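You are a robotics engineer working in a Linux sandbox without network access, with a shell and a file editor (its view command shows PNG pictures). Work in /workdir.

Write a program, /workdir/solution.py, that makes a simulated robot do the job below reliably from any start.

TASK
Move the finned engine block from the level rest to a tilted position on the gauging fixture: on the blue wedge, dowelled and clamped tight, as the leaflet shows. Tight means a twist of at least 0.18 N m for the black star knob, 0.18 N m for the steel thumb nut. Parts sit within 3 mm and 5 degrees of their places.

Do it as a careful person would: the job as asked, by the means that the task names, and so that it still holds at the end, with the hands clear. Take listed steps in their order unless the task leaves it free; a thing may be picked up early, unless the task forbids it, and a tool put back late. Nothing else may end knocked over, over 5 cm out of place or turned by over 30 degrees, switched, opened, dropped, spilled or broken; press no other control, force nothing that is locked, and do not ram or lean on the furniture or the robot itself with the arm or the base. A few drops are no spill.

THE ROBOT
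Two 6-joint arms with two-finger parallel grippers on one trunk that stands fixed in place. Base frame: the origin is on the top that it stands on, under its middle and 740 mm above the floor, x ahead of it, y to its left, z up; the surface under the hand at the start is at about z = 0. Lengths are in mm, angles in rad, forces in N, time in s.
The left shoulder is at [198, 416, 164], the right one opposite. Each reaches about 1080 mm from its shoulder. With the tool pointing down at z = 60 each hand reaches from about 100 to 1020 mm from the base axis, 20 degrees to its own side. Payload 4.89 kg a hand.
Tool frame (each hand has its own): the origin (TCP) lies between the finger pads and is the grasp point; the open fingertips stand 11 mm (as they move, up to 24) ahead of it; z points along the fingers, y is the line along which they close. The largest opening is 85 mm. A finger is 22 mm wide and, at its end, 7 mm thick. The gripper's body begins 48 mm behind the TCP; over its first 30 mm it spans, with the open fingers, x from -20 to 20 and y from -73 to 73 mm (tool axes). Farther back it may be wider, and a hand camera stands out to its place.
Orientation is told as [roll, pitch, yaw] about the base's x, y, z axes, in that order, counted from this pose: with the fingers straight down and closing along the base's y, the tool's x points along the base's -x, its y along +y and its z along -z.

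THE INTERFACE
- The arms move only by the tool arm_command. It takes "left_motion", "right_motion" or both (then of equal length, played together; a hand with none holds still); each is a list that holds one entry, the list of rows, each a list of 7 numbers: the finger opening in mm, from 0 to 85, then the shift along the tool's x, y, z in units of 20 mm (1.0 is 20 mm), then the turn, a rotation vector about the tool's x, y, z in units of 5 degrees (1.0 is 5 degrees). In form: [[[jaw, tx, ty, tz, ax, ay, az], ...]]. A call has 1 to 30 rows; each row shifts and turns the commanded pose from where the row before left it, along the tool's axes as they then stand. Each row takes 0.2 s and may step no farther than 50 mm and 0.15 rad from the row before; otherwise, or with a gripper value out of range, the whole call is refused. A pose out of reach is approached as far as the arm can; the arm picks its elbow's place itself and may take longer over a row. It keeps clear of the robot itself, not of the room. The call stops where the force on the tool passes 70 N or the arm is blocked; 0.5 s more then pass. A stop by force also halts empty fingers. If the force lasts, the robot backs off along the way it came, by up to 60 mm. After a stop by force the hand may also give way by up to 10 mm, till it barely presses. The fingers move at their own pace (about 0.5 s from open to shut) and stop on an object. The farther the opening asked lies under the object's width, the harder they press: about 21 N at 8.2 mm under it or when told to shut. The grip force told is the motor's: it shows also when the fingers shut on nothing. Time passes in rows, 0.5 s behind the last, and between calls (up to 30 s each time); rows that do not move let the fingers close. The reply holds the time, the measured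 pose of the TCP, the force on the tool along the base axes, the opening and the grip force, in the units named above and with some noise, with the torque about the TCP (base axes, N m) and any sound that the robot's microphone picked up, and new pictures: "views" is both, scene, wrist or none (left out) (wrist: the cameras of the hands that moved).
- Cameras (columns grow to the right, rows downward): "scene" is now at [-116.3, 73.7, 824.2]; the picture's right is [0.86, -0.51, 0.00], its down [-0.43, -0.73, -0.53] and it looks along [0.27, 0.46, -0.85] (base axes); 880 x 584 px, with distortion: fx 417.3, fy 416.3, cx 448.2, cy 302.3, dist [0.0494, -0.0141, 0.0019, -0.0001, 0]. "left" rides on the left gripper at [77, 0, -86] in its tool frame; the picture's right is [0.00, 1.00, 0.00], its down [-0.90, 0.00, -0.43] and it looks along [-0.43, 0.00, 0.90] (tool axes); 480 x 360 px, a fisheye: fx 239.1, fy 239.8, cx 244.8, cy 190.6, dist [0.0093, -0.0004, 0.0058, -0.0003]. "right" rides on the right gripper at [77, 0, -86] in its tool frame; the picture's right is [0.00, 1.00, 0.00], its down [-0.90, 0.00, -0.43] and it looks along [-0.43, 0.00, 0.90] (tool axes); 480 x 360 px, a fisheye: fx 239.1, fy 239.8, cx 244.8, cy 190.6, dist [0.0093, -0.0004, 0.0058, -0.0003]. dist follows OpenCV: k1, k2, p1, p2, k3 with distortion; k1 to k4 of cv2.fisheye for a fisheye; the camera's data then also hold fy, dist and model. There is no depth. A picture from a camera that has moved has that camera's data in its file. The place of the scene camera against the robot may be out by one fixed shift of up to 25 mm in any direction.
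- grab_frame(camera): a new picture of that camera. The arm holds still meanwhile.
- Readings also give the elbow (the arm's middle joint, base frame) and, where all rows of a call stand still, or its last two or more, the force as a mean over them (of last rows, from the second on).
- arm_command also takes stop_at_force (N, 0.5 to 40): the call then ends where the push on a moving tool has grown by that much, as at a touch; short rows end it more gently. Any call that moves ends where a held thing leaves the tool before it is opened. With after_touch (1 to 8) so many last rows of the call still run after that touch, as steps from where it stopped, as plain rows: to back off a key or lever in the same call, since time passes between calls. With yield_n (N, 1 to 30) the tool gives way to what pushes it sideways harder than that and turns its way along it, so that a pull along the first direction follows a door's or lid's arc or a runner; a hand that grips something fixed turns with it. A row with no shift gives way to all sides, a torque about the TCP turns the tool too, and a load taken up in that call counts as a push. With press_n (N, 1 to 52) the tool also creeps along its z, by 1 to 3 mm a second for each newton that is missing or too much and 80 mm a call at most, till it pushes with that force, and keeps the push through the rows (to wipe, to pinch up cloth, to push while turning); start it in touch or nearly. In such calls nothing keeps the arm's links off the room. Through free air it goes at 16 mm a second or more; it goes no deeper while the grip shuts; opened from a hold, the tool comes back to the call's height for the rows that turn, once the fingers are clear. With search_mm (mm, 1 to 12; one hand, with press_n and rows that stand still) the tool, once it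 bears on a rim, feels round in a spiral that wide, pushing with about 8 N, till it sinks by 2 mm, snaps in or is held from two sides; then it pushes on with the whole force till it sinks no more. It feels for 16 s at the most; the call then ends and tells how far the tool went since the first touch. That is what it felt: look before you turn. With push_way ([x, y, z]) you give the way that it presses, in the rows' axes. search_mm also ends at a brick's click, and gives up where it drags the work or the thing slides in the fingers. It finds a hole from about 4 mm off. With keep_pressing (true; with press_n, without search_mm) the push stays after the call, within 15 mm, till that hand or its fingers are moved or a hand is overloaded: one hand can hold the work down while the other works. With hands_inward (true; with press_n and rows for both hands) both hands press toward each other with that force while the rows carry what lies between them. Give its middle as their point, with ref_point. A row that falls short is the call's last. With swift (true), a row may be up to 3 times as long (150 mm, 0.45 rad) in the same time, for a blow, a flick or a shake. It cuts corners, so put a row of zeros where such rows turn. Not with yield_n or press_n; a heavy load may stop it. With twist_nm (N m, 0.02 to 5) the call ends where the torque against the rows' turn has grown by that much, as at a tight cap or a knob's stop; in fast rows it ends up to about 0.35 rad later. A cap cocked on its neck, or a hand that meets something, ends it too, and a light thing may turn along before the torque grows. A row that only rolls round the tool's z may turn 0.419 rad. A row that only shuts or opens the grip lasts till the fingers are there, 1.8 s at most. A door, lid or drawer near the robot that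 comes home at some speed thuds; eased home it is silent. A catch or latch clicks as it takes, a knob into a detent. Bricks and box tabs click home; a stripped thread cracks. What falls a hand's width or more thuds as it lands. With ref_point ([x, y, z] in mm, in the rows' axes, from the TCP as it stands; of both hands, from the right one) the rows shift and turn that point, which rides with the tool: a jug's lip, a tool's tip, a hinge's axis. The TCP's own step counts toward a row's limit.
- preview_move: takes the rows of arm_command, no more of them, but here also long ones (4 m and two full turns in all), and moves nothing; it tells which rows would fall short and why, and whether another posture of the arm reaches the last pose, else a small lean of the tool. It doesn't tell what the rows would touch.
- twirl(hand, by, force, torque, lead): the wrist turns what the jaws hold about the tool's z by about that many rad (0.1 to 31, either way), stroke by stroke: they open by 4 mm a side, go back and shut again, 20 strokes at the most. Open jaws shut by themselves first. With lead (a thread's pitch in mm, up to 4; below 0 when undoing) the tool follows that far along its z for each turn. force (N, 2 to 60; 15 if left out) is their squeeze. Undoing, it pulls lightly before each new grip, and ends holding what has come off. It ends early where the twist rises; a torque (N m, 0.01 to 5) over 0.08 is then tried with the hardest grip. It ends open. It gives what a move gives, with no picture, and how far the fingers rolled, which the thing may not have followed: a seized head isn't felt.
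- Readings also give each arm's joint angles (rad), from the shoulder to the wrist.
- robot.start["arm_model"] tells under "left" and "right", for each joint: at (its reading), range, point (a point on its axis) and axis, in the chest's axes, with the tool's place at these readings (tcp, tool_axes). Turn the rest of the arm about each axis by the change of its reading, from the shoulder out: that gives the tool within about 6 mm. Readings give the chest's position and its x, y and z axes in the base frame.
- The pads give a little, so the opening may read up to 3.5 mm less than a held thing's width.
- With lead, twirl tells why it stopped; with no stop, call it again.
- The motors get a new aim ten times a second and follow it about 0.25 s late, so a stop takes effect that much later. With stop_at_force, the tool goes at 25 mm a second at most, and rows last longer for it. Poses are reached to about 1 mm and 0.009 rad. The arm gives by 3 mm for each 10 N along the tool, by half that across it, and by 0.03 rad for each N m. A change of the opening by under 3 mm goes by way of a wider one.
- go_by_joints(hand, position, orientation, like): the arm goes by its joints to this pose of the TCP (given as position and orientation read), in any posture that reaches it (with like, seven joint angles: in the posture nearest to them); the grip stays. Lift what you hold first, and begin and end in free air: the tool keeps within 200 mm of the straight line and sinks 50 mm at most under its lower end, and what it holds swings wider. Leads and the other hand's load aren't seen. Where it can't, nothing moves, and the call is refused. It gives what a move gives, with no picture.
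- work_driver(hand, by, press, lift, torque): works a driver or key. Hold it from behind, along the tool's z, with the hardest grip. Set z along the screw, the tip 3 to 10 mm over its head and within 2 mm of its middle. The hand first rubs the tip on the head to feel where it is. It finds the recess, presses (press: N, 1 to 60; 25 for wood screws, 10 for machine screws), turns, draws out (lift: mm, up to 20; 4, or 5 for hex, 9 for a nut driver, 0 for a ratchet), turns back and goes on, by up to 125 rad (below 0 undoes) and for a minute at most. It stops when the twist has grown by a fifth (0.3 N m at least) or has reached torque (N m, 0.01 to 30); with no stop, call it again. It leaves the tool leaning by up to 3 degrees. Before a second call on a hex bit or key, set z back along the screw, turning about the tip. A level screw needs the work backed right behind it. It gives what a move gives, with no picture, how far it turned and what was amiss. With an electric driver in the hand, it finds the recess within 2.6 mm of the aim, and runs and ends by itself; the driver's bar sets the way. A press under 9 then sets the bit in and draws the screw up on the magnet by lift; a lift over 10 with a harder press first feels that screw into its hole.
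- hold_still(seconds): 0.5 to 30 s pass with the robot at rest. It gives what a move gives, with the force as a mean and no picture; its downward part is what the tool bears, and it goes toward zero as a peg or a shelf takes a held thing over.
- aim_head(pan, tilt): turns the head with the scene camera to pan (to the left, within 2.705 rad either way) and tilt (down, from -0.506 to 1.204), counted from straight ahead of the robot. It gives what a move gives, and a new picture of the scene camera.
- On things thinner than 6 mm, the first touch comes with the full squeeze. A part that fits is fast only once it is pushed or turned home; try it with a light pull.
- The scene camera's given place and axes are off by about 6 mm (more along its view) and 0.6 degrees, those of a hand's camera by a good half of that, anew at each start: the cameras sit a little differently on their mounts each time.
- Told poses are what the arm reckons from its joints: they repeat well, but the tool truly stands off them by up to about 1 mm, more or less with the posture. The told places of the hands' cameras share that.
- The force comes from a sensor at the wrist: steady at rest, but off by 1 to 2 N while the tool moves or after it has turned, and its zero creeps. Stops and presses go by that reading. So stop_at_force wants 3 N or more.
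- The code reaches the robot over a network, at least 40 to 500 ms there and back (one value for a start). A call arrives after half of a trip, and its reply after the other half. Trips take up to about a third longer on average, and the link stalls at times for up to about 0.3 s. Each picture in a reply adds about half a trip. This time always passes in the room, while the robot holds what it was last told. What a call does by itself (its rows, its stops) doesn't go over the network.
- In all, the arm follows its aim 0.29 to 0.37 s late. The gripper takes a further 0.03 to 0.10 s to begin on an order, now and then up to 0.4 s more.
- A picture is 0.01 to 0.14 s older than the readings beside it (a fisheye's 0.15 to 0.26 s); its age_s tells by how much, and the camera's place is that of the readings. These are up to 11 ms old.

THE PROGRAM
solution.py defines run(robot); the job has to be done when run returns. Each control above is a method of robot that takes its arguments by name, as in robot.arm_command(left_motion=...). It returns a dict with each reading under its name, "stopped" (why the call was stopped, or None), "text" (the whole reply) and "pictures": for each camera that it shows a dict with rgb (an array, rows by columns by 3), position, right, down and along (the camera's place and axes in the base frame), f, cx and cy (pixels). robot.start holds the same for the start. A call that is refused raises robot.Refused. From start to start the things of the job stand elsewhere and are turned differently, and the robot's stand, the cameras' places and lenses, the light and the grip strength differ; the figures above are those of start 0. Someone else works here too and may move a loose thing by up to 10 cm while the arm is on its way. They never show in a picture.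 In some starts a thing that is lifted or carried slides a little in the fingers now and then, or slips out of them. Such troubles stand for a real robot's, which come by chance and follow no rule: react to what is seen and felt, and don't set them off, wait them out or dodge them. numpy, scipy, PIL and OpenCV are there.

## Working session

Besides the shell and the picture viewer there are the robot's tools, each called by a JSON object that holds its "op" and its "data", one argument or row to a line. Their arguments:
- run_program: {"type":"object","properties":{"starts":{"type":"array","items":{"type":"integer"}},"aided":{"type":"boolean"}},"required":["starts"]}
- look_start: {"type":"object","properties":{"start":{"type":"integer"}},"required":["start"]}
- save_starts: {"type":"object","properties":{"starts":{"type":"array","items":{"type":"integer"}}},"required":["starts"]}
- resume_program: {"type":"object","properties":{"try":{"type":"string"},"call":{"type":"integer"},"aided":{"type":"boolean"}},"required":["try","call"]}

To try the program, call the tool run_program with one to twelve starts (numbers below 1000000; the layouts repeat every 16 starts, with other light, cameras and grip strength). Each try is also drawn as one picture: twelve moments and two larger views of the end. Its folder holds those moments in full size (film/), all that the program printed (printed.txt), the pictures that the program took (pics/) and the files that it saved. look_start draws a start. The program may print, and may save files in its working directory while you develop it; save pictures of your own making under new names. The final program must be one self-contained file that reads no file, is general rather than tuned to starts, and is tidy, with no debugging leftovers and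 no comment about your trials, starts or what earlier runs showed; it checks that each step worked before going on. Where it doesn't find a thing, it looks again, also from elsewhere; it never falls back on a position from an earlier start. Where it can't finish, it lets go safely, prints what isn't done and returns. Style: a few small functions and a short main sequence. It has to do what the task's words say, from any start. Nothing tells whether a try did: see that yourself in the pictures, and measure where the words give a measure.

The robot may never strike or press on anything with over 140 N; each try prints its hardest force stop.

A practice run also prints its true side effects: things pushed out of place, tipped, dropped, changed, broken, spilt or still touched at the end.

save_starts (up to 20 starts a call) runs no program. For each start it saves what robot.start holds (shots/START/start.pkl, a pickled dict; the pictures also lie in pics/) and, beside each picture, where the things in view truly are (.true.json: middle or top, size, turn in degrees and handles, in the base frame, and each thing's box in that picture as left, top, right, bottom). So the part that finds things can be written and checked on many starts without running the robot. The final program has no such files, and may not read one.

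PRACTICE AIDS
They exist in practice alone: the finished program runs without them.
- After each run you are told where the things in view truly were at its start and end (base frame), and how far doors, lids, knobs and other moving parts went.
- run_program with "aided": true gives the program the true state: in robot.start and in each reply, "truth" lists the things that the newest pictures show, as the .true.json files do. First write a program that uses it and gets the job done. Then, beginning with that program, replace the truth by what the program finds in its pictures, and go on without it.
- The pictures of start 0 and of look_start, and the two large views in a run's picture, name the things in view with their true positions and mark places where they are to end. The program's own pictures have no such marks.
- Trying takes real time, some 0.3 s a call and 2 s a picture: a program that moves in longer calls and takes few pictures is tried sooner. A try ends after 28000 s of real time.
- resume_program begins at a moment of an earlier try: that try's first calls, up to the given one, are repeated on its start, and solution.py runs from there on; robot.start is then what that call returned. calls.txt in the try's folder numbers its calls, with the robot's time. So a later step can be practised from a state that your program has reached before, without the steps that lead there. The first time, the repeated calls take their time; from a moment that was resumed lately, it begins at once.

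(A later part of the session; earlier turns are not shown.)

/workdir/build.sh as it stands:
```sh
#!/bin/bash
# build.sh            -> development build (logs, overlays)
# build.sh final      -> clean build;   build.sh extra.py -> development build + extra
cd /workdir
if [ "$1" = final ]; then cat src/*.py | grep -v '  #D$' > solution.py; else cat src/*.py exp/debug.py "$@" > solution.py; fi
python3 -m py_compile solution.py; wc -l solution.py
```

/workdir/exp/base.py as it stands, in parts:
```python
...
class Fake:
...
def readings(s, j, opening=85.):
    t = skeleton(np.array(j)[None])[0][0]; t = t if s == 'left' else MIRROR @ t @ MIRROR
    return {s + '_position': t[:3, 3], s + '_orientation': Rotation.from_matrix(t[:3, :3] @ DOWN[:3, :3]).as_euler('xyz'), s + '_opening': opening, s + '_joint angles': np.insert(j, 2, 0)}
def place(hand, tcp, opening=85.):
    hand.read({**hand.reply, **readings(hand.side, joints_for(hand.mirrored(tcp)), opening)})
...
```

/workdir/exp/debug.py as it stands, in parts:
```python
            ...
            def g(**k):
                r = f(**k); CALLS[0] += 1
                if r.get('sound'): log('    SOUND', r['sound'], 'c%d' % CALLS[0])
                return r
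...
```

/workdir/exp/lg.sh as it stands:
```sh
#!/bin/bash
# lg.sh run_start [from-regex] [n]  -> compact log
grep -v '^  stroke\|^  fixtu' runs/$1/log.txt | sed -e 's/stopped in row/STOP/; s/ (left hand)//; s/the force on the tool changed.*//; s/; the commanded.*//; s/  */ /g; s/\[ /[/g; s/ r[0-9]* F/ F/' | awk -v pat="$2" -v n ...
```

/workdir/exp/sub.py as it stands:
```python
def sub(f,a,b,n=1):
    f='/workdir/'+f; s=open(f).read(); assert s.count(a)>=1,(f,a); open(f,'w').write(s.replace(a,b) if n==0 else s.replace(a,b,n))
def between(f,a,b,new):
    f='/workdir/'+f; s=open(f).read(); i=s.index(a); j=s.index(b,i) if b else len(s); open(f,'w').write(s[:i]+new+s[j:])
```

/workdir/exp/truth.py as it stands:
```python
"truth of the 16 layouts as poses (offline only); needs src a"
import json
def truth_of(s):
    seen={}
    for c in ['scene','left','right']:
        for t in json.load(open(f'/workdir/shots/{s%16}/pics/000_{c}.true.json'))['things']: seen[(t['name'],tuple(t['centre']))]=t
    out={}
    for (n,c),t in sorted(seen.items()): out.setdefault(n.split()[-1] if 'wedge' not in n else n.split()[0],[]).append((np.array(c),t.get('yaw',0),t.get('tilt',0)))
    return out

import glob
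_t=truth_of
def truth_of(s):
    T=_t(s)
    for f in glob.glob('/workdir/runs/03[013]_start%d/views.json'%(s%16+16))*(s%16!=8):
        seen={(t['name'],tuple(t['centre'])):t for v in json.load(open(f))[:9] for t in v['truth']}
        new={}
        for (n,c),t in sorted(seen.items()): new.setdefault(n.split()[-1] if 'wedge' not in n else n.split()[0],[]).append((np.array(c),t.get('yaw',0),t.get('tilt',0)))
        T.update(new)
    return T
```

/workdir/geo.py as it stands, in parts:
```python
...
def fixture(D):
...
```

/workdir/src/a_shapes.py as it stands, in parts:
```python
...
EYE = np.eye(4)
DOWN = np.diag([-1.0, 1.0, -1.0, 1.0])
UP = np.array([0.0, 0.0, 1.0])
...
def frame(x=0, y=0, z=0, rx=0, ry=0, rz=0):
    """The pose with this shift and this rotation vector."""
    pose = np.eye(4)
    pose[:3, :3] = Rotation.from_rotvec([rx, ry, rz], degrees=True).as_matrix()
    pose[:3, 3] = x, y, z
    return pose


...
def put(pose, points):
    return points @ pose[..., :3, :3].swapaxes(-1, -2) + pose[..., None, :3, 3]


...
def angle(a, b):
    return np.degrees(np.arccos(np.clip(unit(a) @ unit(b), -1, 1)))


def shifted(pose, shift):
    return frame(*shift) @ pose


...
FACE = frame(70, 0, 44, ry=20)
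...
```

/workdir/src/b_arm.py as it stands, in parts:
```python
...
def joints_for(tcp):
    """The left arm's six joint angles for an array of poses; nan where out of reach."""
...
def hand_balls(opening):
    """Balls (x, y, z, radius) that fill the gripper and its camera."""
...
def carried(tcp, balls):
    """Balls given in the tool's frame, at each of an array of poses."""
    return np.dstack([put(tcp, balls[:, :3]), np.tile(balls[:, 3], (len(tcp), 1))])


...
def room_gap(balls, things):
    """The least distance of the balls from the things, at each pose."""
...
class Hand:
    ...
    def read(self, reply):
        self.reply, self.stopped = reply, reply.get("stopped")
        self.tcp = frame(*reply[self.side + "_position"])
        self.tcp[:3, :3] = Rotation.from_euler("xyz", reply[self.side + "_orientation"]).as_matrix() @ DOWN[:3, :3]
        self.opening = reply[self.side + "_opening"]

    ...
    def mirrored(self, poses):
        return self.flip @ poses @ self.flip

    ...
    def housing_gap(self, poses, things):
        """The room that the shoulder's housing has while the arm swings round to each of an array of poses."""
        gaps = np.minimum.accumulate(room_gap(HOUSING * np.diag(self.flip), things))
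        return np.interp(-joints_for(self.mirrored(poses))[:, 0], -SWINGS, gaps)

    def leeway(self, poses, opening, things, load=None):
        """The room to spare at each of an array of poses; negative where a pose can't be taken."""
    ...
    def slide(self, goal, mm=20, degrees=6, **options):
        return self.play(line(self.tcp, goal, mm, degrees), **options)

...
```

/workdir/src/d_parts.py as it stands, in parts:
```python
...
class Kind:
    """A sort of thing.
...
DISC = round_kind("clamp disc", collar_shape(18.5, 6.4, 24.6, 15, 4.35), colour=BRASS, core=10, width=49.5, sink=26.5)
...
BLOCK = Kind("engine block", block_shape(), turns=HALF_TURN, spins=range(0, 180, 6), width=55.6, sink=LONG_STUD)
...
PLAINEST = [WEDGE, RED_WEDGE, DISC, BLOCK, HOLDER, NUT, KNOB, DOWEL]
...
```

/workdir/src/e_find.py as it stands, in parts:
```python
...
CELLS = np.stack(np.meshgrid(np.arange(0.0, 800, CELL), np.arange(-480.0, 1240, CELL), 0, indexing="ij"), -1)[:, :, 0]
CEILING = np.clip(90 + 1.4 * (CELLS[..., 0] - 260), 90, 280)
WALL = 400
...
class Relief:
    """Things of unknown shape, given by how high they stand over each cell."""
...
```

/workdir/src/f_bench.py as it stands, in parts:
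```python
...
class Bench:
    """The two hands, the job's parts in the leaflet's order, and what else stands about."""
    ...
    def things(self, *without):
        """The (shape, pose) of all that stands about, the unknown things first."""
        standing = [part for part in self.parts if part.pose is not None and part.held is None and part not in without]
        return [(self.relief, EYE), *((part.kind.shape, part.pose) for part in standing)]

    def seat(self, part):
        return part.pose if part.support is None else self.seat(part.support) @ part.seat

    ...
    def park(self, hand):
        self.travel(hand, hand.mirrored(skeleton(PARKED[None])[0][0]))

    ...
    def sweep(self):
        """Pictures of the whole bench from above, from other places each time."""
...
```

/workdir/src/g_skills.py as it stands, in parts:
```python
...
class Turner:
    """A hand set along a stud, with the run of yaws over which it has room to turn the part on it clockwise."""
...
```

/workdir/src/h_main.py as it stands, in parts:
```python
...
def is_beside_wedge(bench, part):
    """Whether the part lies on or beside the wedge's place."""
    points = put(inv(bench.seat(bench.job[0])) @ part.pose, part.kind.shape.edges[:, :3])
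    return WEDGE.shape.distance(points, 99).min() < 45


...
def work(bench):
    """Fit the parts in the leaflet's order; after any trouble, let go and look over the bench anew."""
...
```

```bash
cd /workdir && python3 - <<'E'
exec(open('exp/sub.py').read())
between('src/h_main.py',"            stack = [other for other in bench.job if other.fitted","\n\ndef install",'''            stack = [other for other in bench.job if other.kind in (BLOCK, DISC) and other.pose is not None]
            return next((other for other in stack[::-1] if is_beside_wedge(bench, other)), part)
''')
E
cat > exp/dry.py <<'E'
"kinematic dry run of the whole job (no vision, no physics): python3 exp/dry.py layout..."
exec(open('/workdir/exp/base.py').read()); exec(open('/workdir/exp/truth.py').read())
import time
OUT=[]
def log(*a): OUT.append(' '.join(map(str,a)))
def show(*a,**k): pass
class Sim(Fake):
    Refused=ZeroDivisionError
    def __init__(s): super().__init__(); s.now=dict(s.start); s.t=0; s.calls=0
    def arm_command(s,**k):
        side='left' if 'left_motion' in k else 'right'; h=getattr(B,side); T=h.tcp; s.calls+=1
        for r in k[side+'_motion'][0]:
            assert k.get('swift') or (norm(r[1:4])*20<50 and (norm(r[4:])*5<8.59 or norm(r[4:6])<1e-6)),r
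            T=T@frame(*np.array(r[1:4])*20,*np.array(r[4:])*5); s.t+=.2
        s.t+=.7; j=joints_for(h.mirrored(T)); assert np.isfinite(j).all()
        s.now={**s.now,**readings(side,j,r[0] or WIDTH[0]),'stopped':None,side+'_moment':np.zeros(3),side+'_ft_force':np.zeros(3)}; return s.now
WIDTH=[0]
class NoView:
    def without(s,t): return s
Bench.view=lambda s:NoView()
def fit(shape,pose,*a,**k): return pose,.9
def settle(s,g,v,o,also): WIDTH[0]=s.width; return g[0],.9
Kind.settle=settle
def lower(hand,part,place,goal):
    hand.slide(shifted(goal@inv(part.held),place.up*part.kind.thread*place.is_seat)); o.append('%s%s'%(part.kind.name.split()[-1],'' if place.is_seat else '>R(%d,%d%s)'%(*goal[:2,3],'' if abs(goal[2,2])>.9 else ' lying'))+' '+'/'.join([l for l in OUT if l.startswith('grip')][-1].split()[-6:-1:2])); return True
Turner.stroke=lambda s:False
def proof(s): o.append('[%s o%d f%d s%d]'%(s.hand.side[0],s.offset,s.first,s.span)); return .4
Turner.proof=proof
def survey(s): s.sweep()
Bench.survey=survey
def scene(s):
    T=truth_of(s);B=Bench(Sim());c=T['blue'][0][0];f=frame(c[0]+25,c[1]+373,rz=-90);B.fixture.pose=f
    lf=T.get('leaflet',[(np.array([560,500,0]),-90,0)])[0];B.leaflet.pose=frame(*lf[0][:2],rz=lf[1]+90)
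    B.parts[2].pose=f@frame(276,80);B.parts[3].pose=frame(*T['holder'][0][0][:2],rz=T['holder'][0][1]);B.job[0].pose=f@frame(276,-25)
    for p,t in zip(B.job[1:],(T['nut'][0],*T['dowel'],T['block'][0],T['disc'][0],T['knob'][0])):
        rest=p.kind.rests[int(t[2]>80)];p.pose=frame(*t[0][:2],(t[0][2]-39 if p.kind is BLOCK and t[2]<80 else 0),rz=t[1])@rest
    for p in B.job: p.guesses=[p.pose]
    B.relief=Relief(np.where(CELLS[...,0]>f[0,3]+400,WALL,0.));return B
_look=Bench.look
def look(s,*a):
    v=_look(s,*a)
    if len(v)<2: o.append('(1view)')
    return v
Bench.look=look
if sys.argv[1:]:
  for s in map(int,sys.argv[1:]):
    B=scene(s);t0=time.time();o=[];OUT.clear()
    try: B.sweep(); work(B); B.park(B.left)
    except Trouble as e: o.append('!!!'+str(e))
    print(s,'%.0fs robot %.0fs'%(time.time()-t0,B.left.robot.t),' '.join(o),flush=True)
E
export OMP_NUM_THREADS=1 OPENBLAS_NUM_THREADS=1; (timeout 570 python3 exp/dry.py 0 2 4 6 8 10 12 14 > /tmp/o0 2>&1 &  timeout 570 python3 exp/dry.py 1 3 5 7 9 11 13 15 > /tmp/o1 2>&1; wait); cat /tmp/o0 /tmp/o1 | uniq | cut -c1-420
```

```text
0 13s robot 425s disc>R(480,760) 12.0/12.0/0 wedge 10.6/11.9/28 nut 11.7/9.0/10 [r o6 f105 s150] dowel 11.7/10.7/10 dowel 11.7/10.4/10 block 11.5/11.7/10 disc 12.0/8.5/0 knob 11.9/11.6/0 [l o0 f160 s170]
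2 14s robot 437s disc>R(480,880) 12.0/12.0/0 wedge 10.6/11.9/28 nut 11.7/9.0/10 [r o6 f105 s150] dowel 11.7/10.7/10 dowel 11.7/10.4/10 block 11.5/11.7/10 disc 12.0/8.5/0 knob 11.9/11.6/0 [l o0 f160 s170]
4 16s robot 496s block>R(480,880) 11.6/12.0/10 disc>R(280,1000) 12.0/12.0/0 knob>R(400,1040) 11.6/11.9/10 wedge 10.6/11.9/28 nut 11.7/9.0/10 [r o6 f105 s150] dowel 11.7/10.7/10 dowel 10.6/10.7/20 block 11.7/11.4/10 disc 12.0/8.5/0 knob 11.9/11.6/0 [l o0 f160 s170]
6 17s robot 534s dowel>R(440,920) 12.0/12.0/0 disc>R(520,200) 12.0/11.9/0 knob>R(400,480) 11.9/12.0/0 wedge 10.6/11.9/28 nut 10.4/9.2/20 [r o6 f105 s80] dowel 10.7/11.0/20 dowel 10.8/10.7/20 block>R(320,920) 0.5/11.9/60 block 11.5/11.3/10 disc 11.5/8.7/10 knob 11.7/11.8/10 [r o0 f115 s170]
8 17s robot 476s block>R(200,920) 11.4/12.0/10 knob>R(520,280) 11.9/12.0/0 wedge 10.6/11.9/28 nut 11.7/9.0/10 [r o6 f105 s150] dowel 11.7/10.7/10 dowel 10.2/10.7/20 block 11.7/11.7/10 disc 12.0/8.5/0 knob 12.0/11.6/0 [l o0 f160 s170]
10 15s robot 467s knob>R(480,840) 11.9/12.0/0 wedge 10.6/11.9/28 nut 11.7/9.0/10 [r o6 f105 s150] dowel 10.7/10.9/20 dowel>R(200,200) 1.3/12.0/50 dowel 11.7/10.4/10 block 11.6/11.7/10 disc 12.0/8.5/0 knob 12.0/11.6/0 [l o0 f160 s170]
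12 13s robot 442s wedge 10.6/11.9/28 nut 10.7/9.2/20 [r o6 f105 s150] dowel 11.7/10.7/10 dowel 11.7/10.4/10 block>R(200,880) 0.6/12.0/60 block 11.7/11.4/10 disc 12.0/8.5/0 knob 11.8/11.6/0 [l o0 f160 s170]
14 14s robot 432s block>R(440,800) 11.5/12.0/10 wedge 10.6/11.9/28 nut 11.7/9.0/10 [r o6 f105 s150] dowel 11.7/10.7/10 dowel 11.7/10.4/10 block 11.7/11.4/10 disc 12.0/8.5/0 knob 11.9/11.6/0 [l o0 f160 s170]
1 16s robot 468s knob>R(560,240) 11.9/12.0/0 wedge 10.6/11.9/28 nut 10.0/9.0/10 [r o6 f105 s150] dowel 11.7/10.7/10 dowel 11.7/10.4/10 block>R(200,880) 5.4/12.0/40 block 11.7/11.4/10 disc 12.0/8.5/0 knob 12.0/11.6/0 [l o0 f160 s170]
3 13s robot 438s knob>R(440,760) 12.0/12.0/0 wedge 10.6/11.9/28 nut 11.7/9.0/10 [r o6 f105 s150] dowel 11.7/10.7/10 dowel 11.7/10.4/10 block 11.4/11.7/10 disc 12.0/8.5/0 knob 12.0/11.6/0 [l o0 f160 s170]
5 14s robot 466s block>R(440,800) 10.8/12.0/20 disc>R(280,1000) 11.7/12.0/10 wedge 10.6/11.9/28 nut 11.7/9.0/10 [r o6 f105 s150] dowel 11.7/10.7/10 dowel 11.7/10.4/10 block 11.7/11.7/10 disc 12.0/8.5/0 knob 11.9/11.6/0 [l o0 f160 s170]
7 15s robot 469s block>R(200,880) 11.9/12.0/0 knob>R(520,880) 11.9/12.0/0 wedge 10.6/11.9/28 nut 11.7/9.0/10 [r o6 f105 s150] dowel 11.7/10.7/10 dowel 11.6/10.4/10 block 11.7/11.4/10 disc 12.0/8.5/0 knob 12.0/11.6/0 [l o0 f160 s170]
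9 16s robot 459s block>R(520,840) 12.0/12.0/0 disc>R(280,1000) 12.0/12.0/0 wedge 10.6/11.9/28 nut 11.7/9.0/10 [r o6 f105 s150] dowel 11.7/10.7/10 dowel 11.7/10.4/10 block 11.7/11.4/10 disc 12.0/8.5/0 knob 11.9/11.6/0 [l o0 f160 s170]
11 16s robot 471s block>R(480,880) 11.9/12.0/0 disc>R(400,1040) 11.5/11.9/10 wedge 10.6/11.9/28 nut 11.7/9.0/10 [r o6 f105 s150] dowel 11.7/10.7/10 dowel 11.7/10.4/10 block 11.7/11.4/10 disc 12.0/8.5/0 knob 11.9/11.6/0 [l o0 f160 s170]
13 15s robot 437s block>R(480,920) 11.9/12.0/0 wedge 10.6/11.9/28 nut 11.7/9.0/10 [r o6 f105 s150] dowel 11.7/10.7/10 dowel 11.7/10.4/10 block 11.7/11.4/10 disc 12.0/8.5/0 knob 12.0/11.6/0 [l o0 f160 s170]
15 12s robot 392s wedge 10.5/11.8/28 nut 12.0/9.1/0 [l o6 f150 s105] dowel 12.0/10.4/0 dowel 11.7/10.7/10 block 11.6/11.3/10 disc 10.6/8.8/20 knob 12.0/11.6/0 [l o0 f235 s170]
```

```bash
cd /workdir
./build.sh
```

```text
1586 solution.py
```

{"op": "run_program", "data": {
  "starts": [0,1,3,4,6,10]
}}

```text
start 0: the program ran to its end; ended at 857 s after 407 calls; force stops 0; side effects: none; picture: runs/038_start0/film.png
truly, at the start (base frame, mm): blue tilt wedge middle [260.0, 187.0, 50.0], turned -90.0 degrees; steel dowel middle [388.0, 710.0, 18.0], turned -152.0 degrees; steel dowel middle [359.0, 919.0, 18.0], turned -111.0 degrees; finned engine block middle [187.0, 635.0, 49.0], turned 42.0 degrees; brass clamp disc middle [176.0, 858.0, 8.0], turned 133.0 degrees; steel thumb nut middle [429.0, 890.0, 9.0], turned 172.0 degrees; black star knob middle [411.0, 653.0, 13.0], turned -5.0 degrees; dowel holder middle [330.0, 840.0, 8.0], turned -90.0 degrees; hinge pin middle [385.0, -63.0, 47.0], turned -90.0 degrees; nylon washer middle [320.0, -37.0, 21.0], turned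 -90.0 degrees; nylon washer middle [320.0, -89.0, 21.0], turned -90.0 degrees; flanged bush middle [255.0, -37.0, 18.0], turned -90.0 degrees; hinge pin middle [385.0, -167.0, 47.0], turned -90.0 degrees; red locking cap middle [320.0, -141.0, 18.0], turned 0.0 degrees; peg board middle [320.0, -115.0, 13.0], turned -90.0 degrees; flanged bush middle [255.0, -89.0, 18.0], turned -90.0 degrees
truly, at the end (base frame, mm): blue tilt wedge middle [285.0, 462.0, 66.0], turned -90.0 degrees; steel dowel middle [285.0, 525.0, 79.0], turned -154.0 degrees; steel dowel middle [285.0, 451.0, 53.0], turned 125.0 degrees; finned engine block middle [285.0, 476.0, 97.0], turned -90.0 degrees; brass clamp disc middle [286.0, 462.0, 136.0], turned 44.0 degrees; steel thumb nut middle [285.0, 400.0, 33.0], turned 42.0 degrees; black star knob middle [285.0, 456.0, 156.0], turned -27.0 degrees
The block is set up on the blue wedge, dowelled and clamped tight.

start 1: the program ran to its end; ended at 1162 s after 557 calls; force stops 0; side effects: none; picture: runs/038_start1/film.png
truly, at the start (base frame, mm): blue tilt wedge middle [260.0, 187.0, 50.0], turned -90.0 degrees; steel dowel middle [496.0, 904.0, 18.0], turned 91.0 degrees; steel dowel middle [451.0, 708.0, 18.0], turned 122.0 degrees; finned engine block middle [231.0, 825.0, 28.0], turned 39.0 degrees; brass clamp disc middle [421.0, 641.0, 8.0], turned -38.0 degrees; steel thumb nut middle [256.0, 890.0, 9.0], turned -83.0 degrees; black star knob middle [156.0, 908.0, 13.0], turned 110.0 degrees; hinge pin middle [385.0, -63.0, 47.0], turned -90.0 degrees; nylon washer middle [320.0, -37.0, 21.0], turned -90.0 degrees; nylon washer middle [320.0, -89.0, 21.0], turned -90.0 degrees; red tilt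 wedge middle [365.0, 194.0, 58.0], turned -90.0 degrees; hinge pin middle [385.0, -167.0, 47.0], turned -90.0 degrees; dowel holder middle [330.0, 840.0, 8.0], turned -90.0 degrees; peg board middle [320.0, -115.0, 13.0], turned -90.0 degrees; flanged bush middle [255.0, -37.0, 18.0], turned -90.0 degrees; red locking cap middle [320.0, -141.0, 18.0], turned 0.0 degrees
truly, at the end (base frame, mm): blue tilt wedge middle [285.0, 462.0, 66.0], turned -90.0 degrees; steel dowel middle [285.0, 524.0, 79.0], turned 91.0 degrees; steel dowel middle [285.0, 451.0, 53.0], turned -143.0 degrees; finned engine block middle [285.0, 476.0, 97.0], turned -90.0 degrees; brass clamp disc middle [285.0, 462.0, 136.0], turned -82.0 degrees; steel thumb nut middle [285.0, 400.0, 33.0], turned 144.0 degrees; black star knob middle [285.0, 455.0, 156.0], turned 26.0 degrees
Looking again, as the left hand was stopped on its way: stopped in row 9 (left hand): the held thing left the tool; the commanded pose is now the measured one.
Looking again, as the left hand was stopped on its way: stopped in row 13 (left hand): the held thing left the tool; the commanded pose is now the measured one.
The block is set up on the blue wedge, dowelled and clamped tight.

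start 3: the program ran to its end; ended at 745 s after 409 calls; force stops 0; side effects: none; picture: runs/038_start3/film.png
truly, at the start (base frame, mm): blue tilt wedge middle [260.0, 187.0, 50.0], turned -90.0 degrees; steel dowel middle [189.0, 632.0, 18.0], turned 123.0 degrees; steel dowel middle [222.0, 800.0, 18.0], turned -53.0 degrees; finned engine block middle [280.0, 692.0, 63.0], turned 142.0 degrees; brass clamp disc middle [403.0, 949.0, 8.0], turned 78.0 degrees; steel thumb nut middle [187.0, 870.0, 9.0], turned 82.0 degrees; black star knob middle [84.0, 720.0, 13.0], turned -105.0 degrees; hinge pin middle [385.0, -63.0, 47.0], turned -90.0 degrees; nylon washer middle [320.0, -37.0, 21.0], turned -90.0 degrees; nylon washer middle [320.0, -89.0, 21.0], turned -90.0 degrees; flanged bush middle [255.0, -37.0, 18.0], turned -90.0 degrees; hinge pin middle [385.0, -167.0, 47.0], turned -90.0 degrees; red tilt wedge middle [365.0, 194.0, 58.0], turned -90.0 degrees; peg board middle [320.0, -115.0, 13.0], turned -90.0 degrees; flanged bush middle [255.0, -89.0, 18.0], turned -90.0 degrees; red locking cap middle [320.0, -141.0, 18.0], turned 0.0 degrees
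truly, at the end (base frame, mm): blue tilt wedge middle [285.0, 462.0, 66.0], turned -90.0 degrees; steel dowel middle [302.0, 581.0, 22.0], turned 89.0 degrees; steel dowel middle [285.0, 524.0, 79.0], turned -80.0 degrees; finned engine block middle [280.0, 692.0, 63.0], turned 142.0 degrees; steel thumb nut middle [285.0, 400.0, 33.0], turned -67.0 degrees; black star knob middle [440.0, 760.0, 13.0], turned -149.0 degrees; leaflet middle [550.0, 426.0, 133.0], turned -90.0 degrees; red tilt wedge middle [365.0, 194.0, 58.0], turned -90.0 degrees
Looking again, as the left hand was stopped on its way: stopped in row 1 (left hand): the held thing left the tool; the commanded pose is now the measured one.
Looking again, as the dowel is not where it was expected.
Looking again, as there is no room to take the dowel.
Looking again, as there is no room to take the dowel.
Looking again, as there is no room to take the dowel.
Stopped, as the dowel is not where it was expected. Not done: dowel, engine block, clamp disc, star knob

start 4: the program ran to its end; ended at 1085 s after 591 calls; force stops 0; side effects: none; picture: runs/038_start4/film.png
truly, at the start (base frame, mm): blue tilt wedge middle [260.0, 187.0, 50.0], turned -90.0 degrees; steel dowel middle [167.0, 551.0, 18.0], turned -80.0 degrees; steel dowel middle [96.0, 815.0, 18.0], turned -149.0 degrees; finned engine block middle [261.0, 454.0, 55.0], turned -68.0 degrees; brass clamp disc middle [158.0, 776.0, 8.0], turned -163.0 degrees; steel thumb nut middle [499.0, 737.0, 9.0], turned 52.0 degrees; black star knob middle [170.0, 624.0, 13.0], turned 51.0 degrees; hinge pin middle [385.0, -63.0, 47.0], turned -90.0 degrees; dowel holder middle [330.0, 840.0, 8.0], turned -90.0 degrees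; nylon washer middle [320.0, -37.0, 21.0], turned -90.0 degrees; nylon washer middle [320.0, -89.0, 21.0], turned -90.0 degrees; hinge pin middle [385.0, -167.0, 47.0], turned -90.0 degrees; red tilt wedge middle [365.0, 194.0, 58.0], turned -90.0 degrees; peg board middle [320.0, -115.0, 13.0], turned -90.0 degrees; flanged bush middle [255.0, -37.0, 18.0], turned -90.0 degrees; red locking cap middle [320.0, -141.0, 18.0], turned 0.0 degrees
truly, at the end (base frame, mm): blue tilt wedge middle [285.0, 462.0, 66.0], turned -90.0 degrees; steel dowel middle [284.0, 451.0, 53.0], turned 177.0 degrees; steel dowel middle [285.0, 524.0, 79.0], turned 167.0 degrees; finned engine block middle [284.0, 476.0, 97.0], turned 90.0 degrees; brass clamp disc middle [285.0, 462.0, 136.0], turned 128.0 degrees; steel thumb nut middle [285.0, 400.0, 33.0], turned -78.0 degrees; black star knob middle [285.0, 455.0, 156.0], turned -95.0 degrees
Looking again, as the left hand was stopped on its way: stopped in row 9 (left hand): the held thing left the tool; the commanded pose is now the measured one.
Looking again, as the dowel has slipped out of the fingers.
The block is set up on the blue wedge, dowelled and clamped tight.

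start 6: the program ran to its end; ended at 1103 s after 594 calls; force stops 0; side effects: tilt wedge is still touched; picture: runs/038_start6/film.png
truly, at the start (base frame, mm): blue tilt wedge middle [210.0, 187.0, 50.0], turned -90.0 degrees; steel dowel middle [226.0, 963.0, 18.0], turned 96.0 degrees; steel dowel middle [389.0, 600.0, 18.0], turned 68.0 degrees; finned engine block middle [441.0, 760.0, 28.0], turned -86.0 degrees; brass clamp disc middle [75.0, 765.0, 8.0], turned -72.0 degrees; steel thumb nut middle [504.0, 825.0, 9.0], turned 38.0 degrees; black star knob middle [301.0, 848.0, 13.0], turned 117.0 degrees; hinge pin middle [335.0, -63.0, 47.0], turned -90.0 degrees; nylon washer middle [270.0, -37.0, 21.0], turned -90.0 degrees; hinge pin middle [335.0, -167.0, 47.0], turned -90.0 degrees; nylon washer middle [270.0, -89.0, 21.0], turned -90.0 degrees; red tilt wedge middle [315.0, 194.0, 58.0], turned -90.0 degrees; peg board middle [270.0, -115.0, 13.0], turned -90.0 degrees; red locking cap middle [270.0, -141.0, 18.0], turned 0.0 degrees; dowel holder middle [341.0, 752.0, 8.0], turned -78.0 degrees; flanged bush middle [205.0, -37.0, 18.0], turned -90.0 degrees
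truly, at the end (base frame, mm): blue tilt wedge middle [235.0, 462.0, 66.0], turned -90.0 degrees; finned engine block middle [443.0, 761.0, 28.0], turned -87.0 degrees; brass clamp disc middle [520.0, 200.0, 8.0], turned -176.0 degrees; black star knob middle [401.0, 440.0, 13.0], turned 60.0 degrees; dowel holder middle [341.0, 752.0, 8.0], turned -78.0 degrees; leaflet middle [565.0, 513.0, 133.0], turned -87.0 degrees
Looking again, as the fingers missed the engine block.
Looking again, as the fingers missed the engine block.
Looking again, as the fingers missed the engine block.
Looking again, as the fingers missed the engine block.
Looking again, as the fingers missed the engine block.
Stopped, as the fingers missed the engine block. Not done: engine block, clamp disc, star knob

start 10: the program ran to its end; ended at 1728 s after 781 calls; force stops 0; side effects: none; picture: runs/038_start10/film.png
truly, at the start (base frame, mm): blue tilt wedge middle [260.0, 187.0, 50.0], turned -90.0 degrees; steel dowel middle [123.0, 593.0, 18.0], turned -66.0 degrees; steel dowel middle [379.0, 550.0, 6.0], turned 102.0 degrees; finned engine block middle [272.0, 934.0, 39.0], turned 92.0 degrees; brass clamp disc middle [430.0, 608.0, 8.0], turned 159.0 degrees; steel thumb nut middle [102.0, 656.0, 9.0], turned 8.0 degrees; black star knob middle [186.0, 787.0, 13.0], turned 80.0 degrees; hinge pin middle [385.0, -63.0, 47.0], turned -90.0 degrees; nylon washer middle [320.0, -37.0, 21.0], turned -90.0 degrees; dowel holder middle [330.0, 840.0, 8.0], turned -90.0 degrees; nylon washer middle [320.0, -89.0, 21.0], turned -90.0 degrees; flanged bush middle [255.0, -37.0, 18.0], turned -90.0 degrees; hinge pin middle [385.0, -167.0, 47.0], turned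 -90.0 degrees; red tilt wedge middle [365.0, 194.0, 58.0], turned -90.0 degrees; flanged bush middle [255.0, -89.0, 18.0], turned -90.0 degrees; peg board middle [320.0, -115.0, 13.0], turned -90.0 degrees
truly, at the end (base frame, mm): blue tilt wedge middle [286.0, 461.0, 66.0], turned -90.0 degrees; finned engine block middle [285.0, 475.0, 97.0], turned 90.0 degrees; steel thumb nut middle [285.0, 400.0, 33.0], turned -179.0 degrees; black star knob middle [472.0, 850.0, 13.0], turned -103.0 degrees; dowel holder middle [330.0, 840.0, 8.0], turned -90.0 degrees; leaflet middle [583.0, 485.0, 133.0], turned -92.0 degrees
Looking again, as the dowel did not come along: stopped in row 7 (left hand): the held thing left the tool; the commanded pose is now the measured one.
Looking again, as the fingers missed the dowel.
Looking again, as the fingers missed the dowel.
Looking again, as the dowel is not where it was expected.
Looking again, as the left hand was stopped on its way: stopped in row 14 (left hand): the held thing left the tool; the commanded pose is now the measured one.
Looking again, as the star knob is not where it was expected.
Looking again, as there is no room to take the star knob.
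Looking again, as there is no room to take the star knob.
Looking again, as there is no room to take the star knob.
Looking again, as there is no room to take the star knob.
Stopped, as there is no room to take the star knob. Not done: star knob
```

```bash
cd /workdir
exp/lg.sh 038_start6 "FITTED dowel" 400 | grep -v 'still\|found\|travel' | sed -n '14,34p'; exp/lg.sh 038_start6 "" 4000 | tail -8;  exp/lg.sh 038_start6 "tighten" 12
```

```text
FITTED dowel c363 t706 F[1.3 -0.1 -0.3] jaw 85.3 
inspect engine block 0.67 [440.2 759.8 27.8 93.6 90. ] seat [-240.42 166.49 -121.16 -24.39 118.54 117.25] c369 t717 F[-0.1 -0.5 -1.6] jaw 85.3 
grip engine block rest take -4.6 leave 12.0 lean 130 4
take engine block 0.67 [-0.46 -0.08 1.46 0.01 0.26 0. ] c373 t724 F[-1. -1.7 -2.5] jaw 72.4 
 shut [-1.36 -0.51 -1.71 -0.37 0.52 0.04] c376 t730 F[-1.5 -0.7 7.7] jaw 62.6 
TROUBLE the fingers missed the engine block c377 t731 F[-0.6 -0.1 0.7] jaw 72.0 
inspect engine block 0.69 [441. 759.7 27.9 93.5 90. ] seat [-240.52 167.31 -121.15 -24.2 118.45 117.2 ] c411 t789 F[1.9 2.1 1.1] jaw 85.3 
grip engine block rest take -5.0 leave 12.0 lean 130 4
take engine block 0.74 [-0.17 -0.06 1.17 0.01 0.23 0.01] c415 t796 F[0.4 0.5 -0.2] jaw 72.0 
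 shut [-0.89 -0.04 -1.81 -0.11 0.51 -0.34] c418 t802 F[0.5 -1.5 6.1] jaw 63.4 
TROUBLE the fingers missed the engine block c419 t803 F[-0.2 -0.5 -0.1] jaw 71.6 
inspect engine block 0.68 [441.1 759.3 27.9 93.5 90. ] seat [-240.14 167.43 -120.95 -24.22 118.47 117.19] c455 t864 F[1.4 1.8 1.4] jaw 85.3 
grip engine block rest take -5.3 leave 12.0 lean 130 4
take engine block 0.72 [-0.44 -0.07 1.08 0.01 0.25 0.01] c459 t870 F[-0.2 0.1 -0.1] jaw 72.4 
 shut [-1.37 0.09 -1.46 0.14 0.45 -0.17] c462 t876 F[0.4 -0.3 6. ] jaw 62.6 
TROUBLE the fingers missed the engine block c463 t878 F[0.3 -0.2 -0.5] jaw 71.6 
inspect engine block 0.69 [441.4 759.5 28.1 93.5 90. ] seat [-240.35 167.73 -120.81 -24.22 118.48 117.17] c499 t940 F[1.4 1.8 1.6] jaw 85.3 
grip engine block rest take -5.0 leave 12.0 lean 130 4
take engine block 0.69 [-0.26 -0.01 0.77 0.01 -0.01 -0.01] c503 t946 F[0.5 -0.4 0.3] jaw 72.4 
 shut [-1.38 0.12 -1.94 -0.13 0.66 -0.13] c506 t952 F[0.5 1.1 8.2] jaw 62.3 
TROUBLE the fingers missed the engine block c507 t954 F[-0.4 0.3 -0.1] jaw 71.6 
 travel left 52 [441.87 759.71 157.31 0. 0. -50. ]
 travel left 14 [441.87 759.71 157.31 0. 0. 50. ]
inspect engine block 0.70 [442.3 759.8 28.1 93.4 90.1] seat [-240.68 168.6 -120.97 -24.11 118.44 117.13] c585 t1086 F[2.1 1.7 0.9] jaw 85.3 
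grip engine block rest take -6.0 leave 12.0 lean 130 2
 travel left 11 [420.07 758.47 73.19 1.17 -39.93 3.25]
take engine block 0.69 [-0.49 -0.04 1.09 0.02 0.28 0.01] c589 t1093 F[0.6 1.1 0. ] jaw 72.4 
 shut [-1.09 0.86 -1.82 0.13 0.26 0.09] c592 t1099 F[-2.1 0.4 4.6] jaw 63.4 
TROUBLE the fingers missed the engine block c593 t1100 F[-0.4 -0.2 -0.4] jaw 71.3 
tighten thumb nut right 6 105 80 30
 travel right 27 [239.19 395.77 102.05 -0.04 0.14 135.02]
 centre 0.11 idle 0.04 c233 t426 F[2.4 0.7 0.1] jaw 29.5 
 centre -0.31 idle 0.06 c237 t431 F[2. 0.1 -0.1] jaw 29.5 
 centre -0.34 idle -0.02 c241 t438 F[0.4 0.4 0. ] jaw 28.8 
 proof -0.02 -0.01 [0.16 0.24 0.21 0.14 0.08 0.2 0.39] c284 t559 F[-0.3 0.2 0. ] jaw 40.3 
 travel right 27 [25.86 -225.53 571.19 0. 0. 57.3 ]
 travel left 18 [246.88 387.88 119.47 4.24 11.64 -49.81]
 travel left 20 [246.88 387.88 119.47 11.64 4.24 49.81]
inspect thumb nut 0.75 [235.1 399.9 33.3 -88.8 0.1] seat [0.02 0.13 0.07 0. -0. 1.2 ] c301 t589 F[1.2 0.3 -0.1] jaw 85.3 
FITTED thumb nut c301 t589 F[1.2 0.3 -0.1] jaw 85.3 
 travel left 27 [440.11 920.69 98.26 0. 0. -50. ]
```

View /workdir/runs/038_start6/film.png

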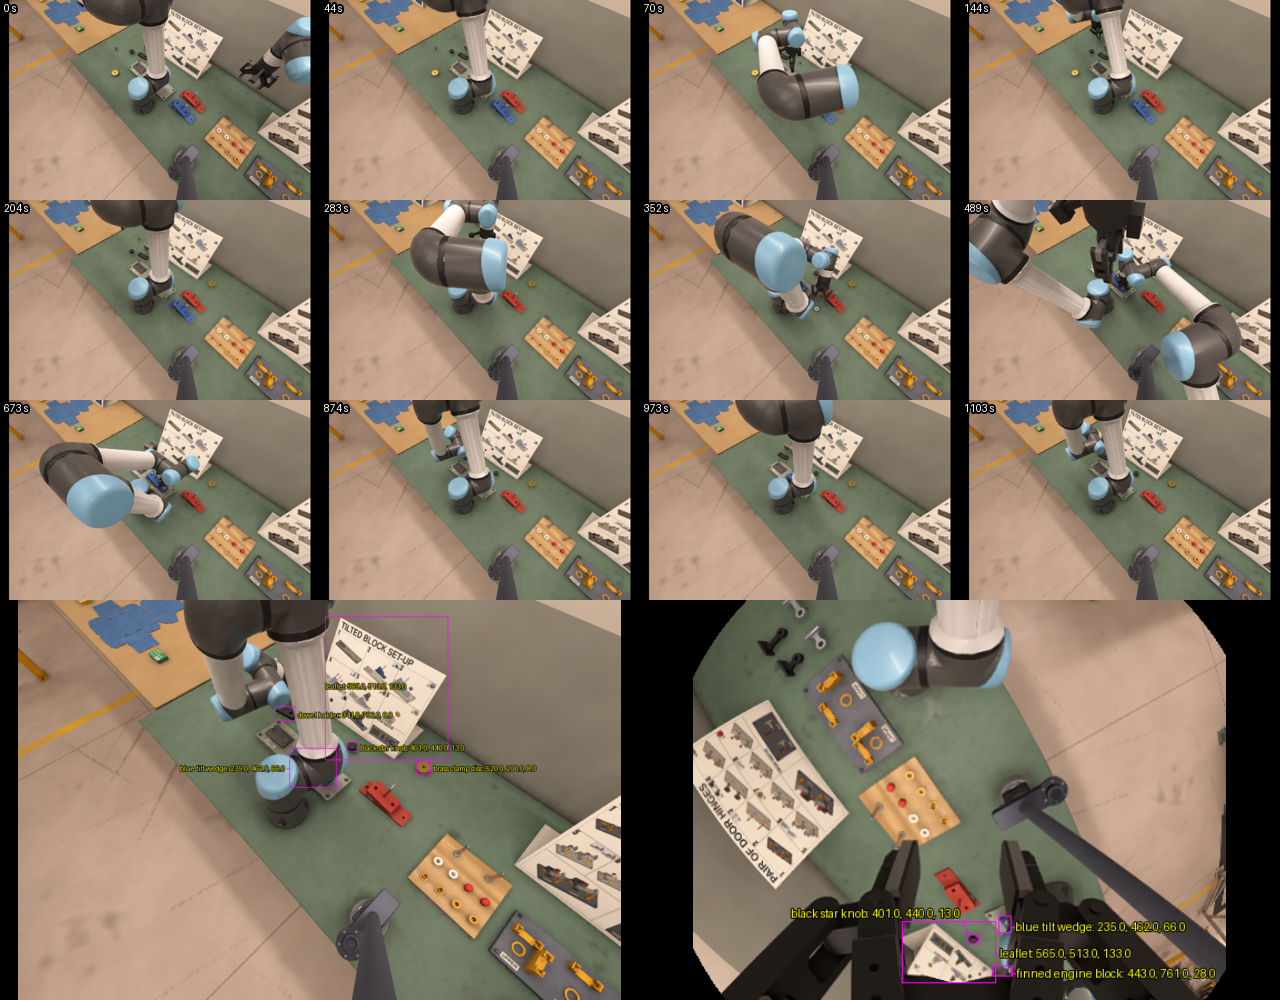

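```bash
cd /workdir && cat > /tmp/w.py <<'E'
exec(open('exp/base.py').read())
B=Bench(Fake()); B.fixture.pose=frame(235,560,0,rz=-90); B.job[0].pose=B.seat(B.job[0]); B.relief=Relief(0*CEILING)
p=frame(420.07,758.47,73.19,1.17,-39.93,3.25)@DOWN
for q in (p,p@frame(z=50)):
    j=joints_for(q); print(np.degrees(j), B.left.housing_gap(q[None],B.things()), B.left.leeway(q[None],72,B.things()))
print(put(B.job[0].pose@FACE,np.array([[0,0,99.5]])))
for k in PLAINEST:
    out=[]
    for c,g in k.grips:
        gap=[room_gap(carried((g@frame(z=-b))[None],hand_balls(o)),[(k.shape,EYE)])[0] for o,b in ((k.width,0),(k.width+16,0),(k.width+16,15),(k.width+16,30))]
        if min(gap[0]+1.5,*gap[1:])<1: out.append('lean%.0f y%s %s'%(angle(g[:3,2],-UP),g[:2,1].round(),np.round(gap,1)))
    print(k.name,len(k.grips),*out,sep='\n   ')
E
python3 /tmp/w.py; python3 - <<'E'
import json,glob
f=sorted(glob.glob('/workdir/runs/038_start6/film/*'))
print(f[-5:])
E
grep -i -n 'touch' runs/038_start6/printed.txt | head
```

```text
[-78.29  10.62 140.73 163.65  51.69 -70.62] [7.29] [14.99]
[-73.6   20.95 138.69 175.45  52.83 -64.86] [20.1] [21.]
[[235.   455.97 153.5 ]]
blue wedge
   8
   lean28 y[-1.  0.] [-1.2  6.8  7.7  7.8]
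   lean28 y[-1.  0.] [-1.2  6.8  7.7  7.8]
   lean28 y[1. 0.] [-1.2  6.8  7.7  7.8]
   lean28 y[1. 0.] [-1.2  6.8  7.7  7.8]
red wedge
   0
clamp disc
   15
engine block
   42
   lean140 y[ 0. -1.] [-15.6 -15.6  -1.7   6.8]
   lean140 y[ 0. -1.] [-15.6 -15.6  -1.7   6.8]
   lean130 y[ 0. -1.] [-11.1 -11.1   0.9   6.8]
   lean130 y[ 0. -1.] [-11.1 -11.1   0.9   6.8]
   lean140 y[-1. -0.] [ -8.4  -3.2 -11.   -2.7]
   lean140 y[-1. -0.] [ -8.4  -3.2 -11.   -2.7]
   lean130 y[-1. -0.] [-3.8 -0.7 -3.6  5.1]
   lean130 y[-1. -0.] [-3.8 -0.7 -3.6  5.1]
dowel holder
   0
thumb nut
   15
star knob
   26
   lean0 y[0. 1.] [-0.7  7.1 10.2 20. ]
dowel
   19
['/workdir/runs/038_start6/film/07_489s.png', '/workdir/runs/038_start6/film/08_673s.png', '/workdir/runs/038_start6/film/09_874s.png', '/workdir/runs/038_start6/film/10_973s.png', '/workdir/runs/038_start6/film/11_1103s.png']
```

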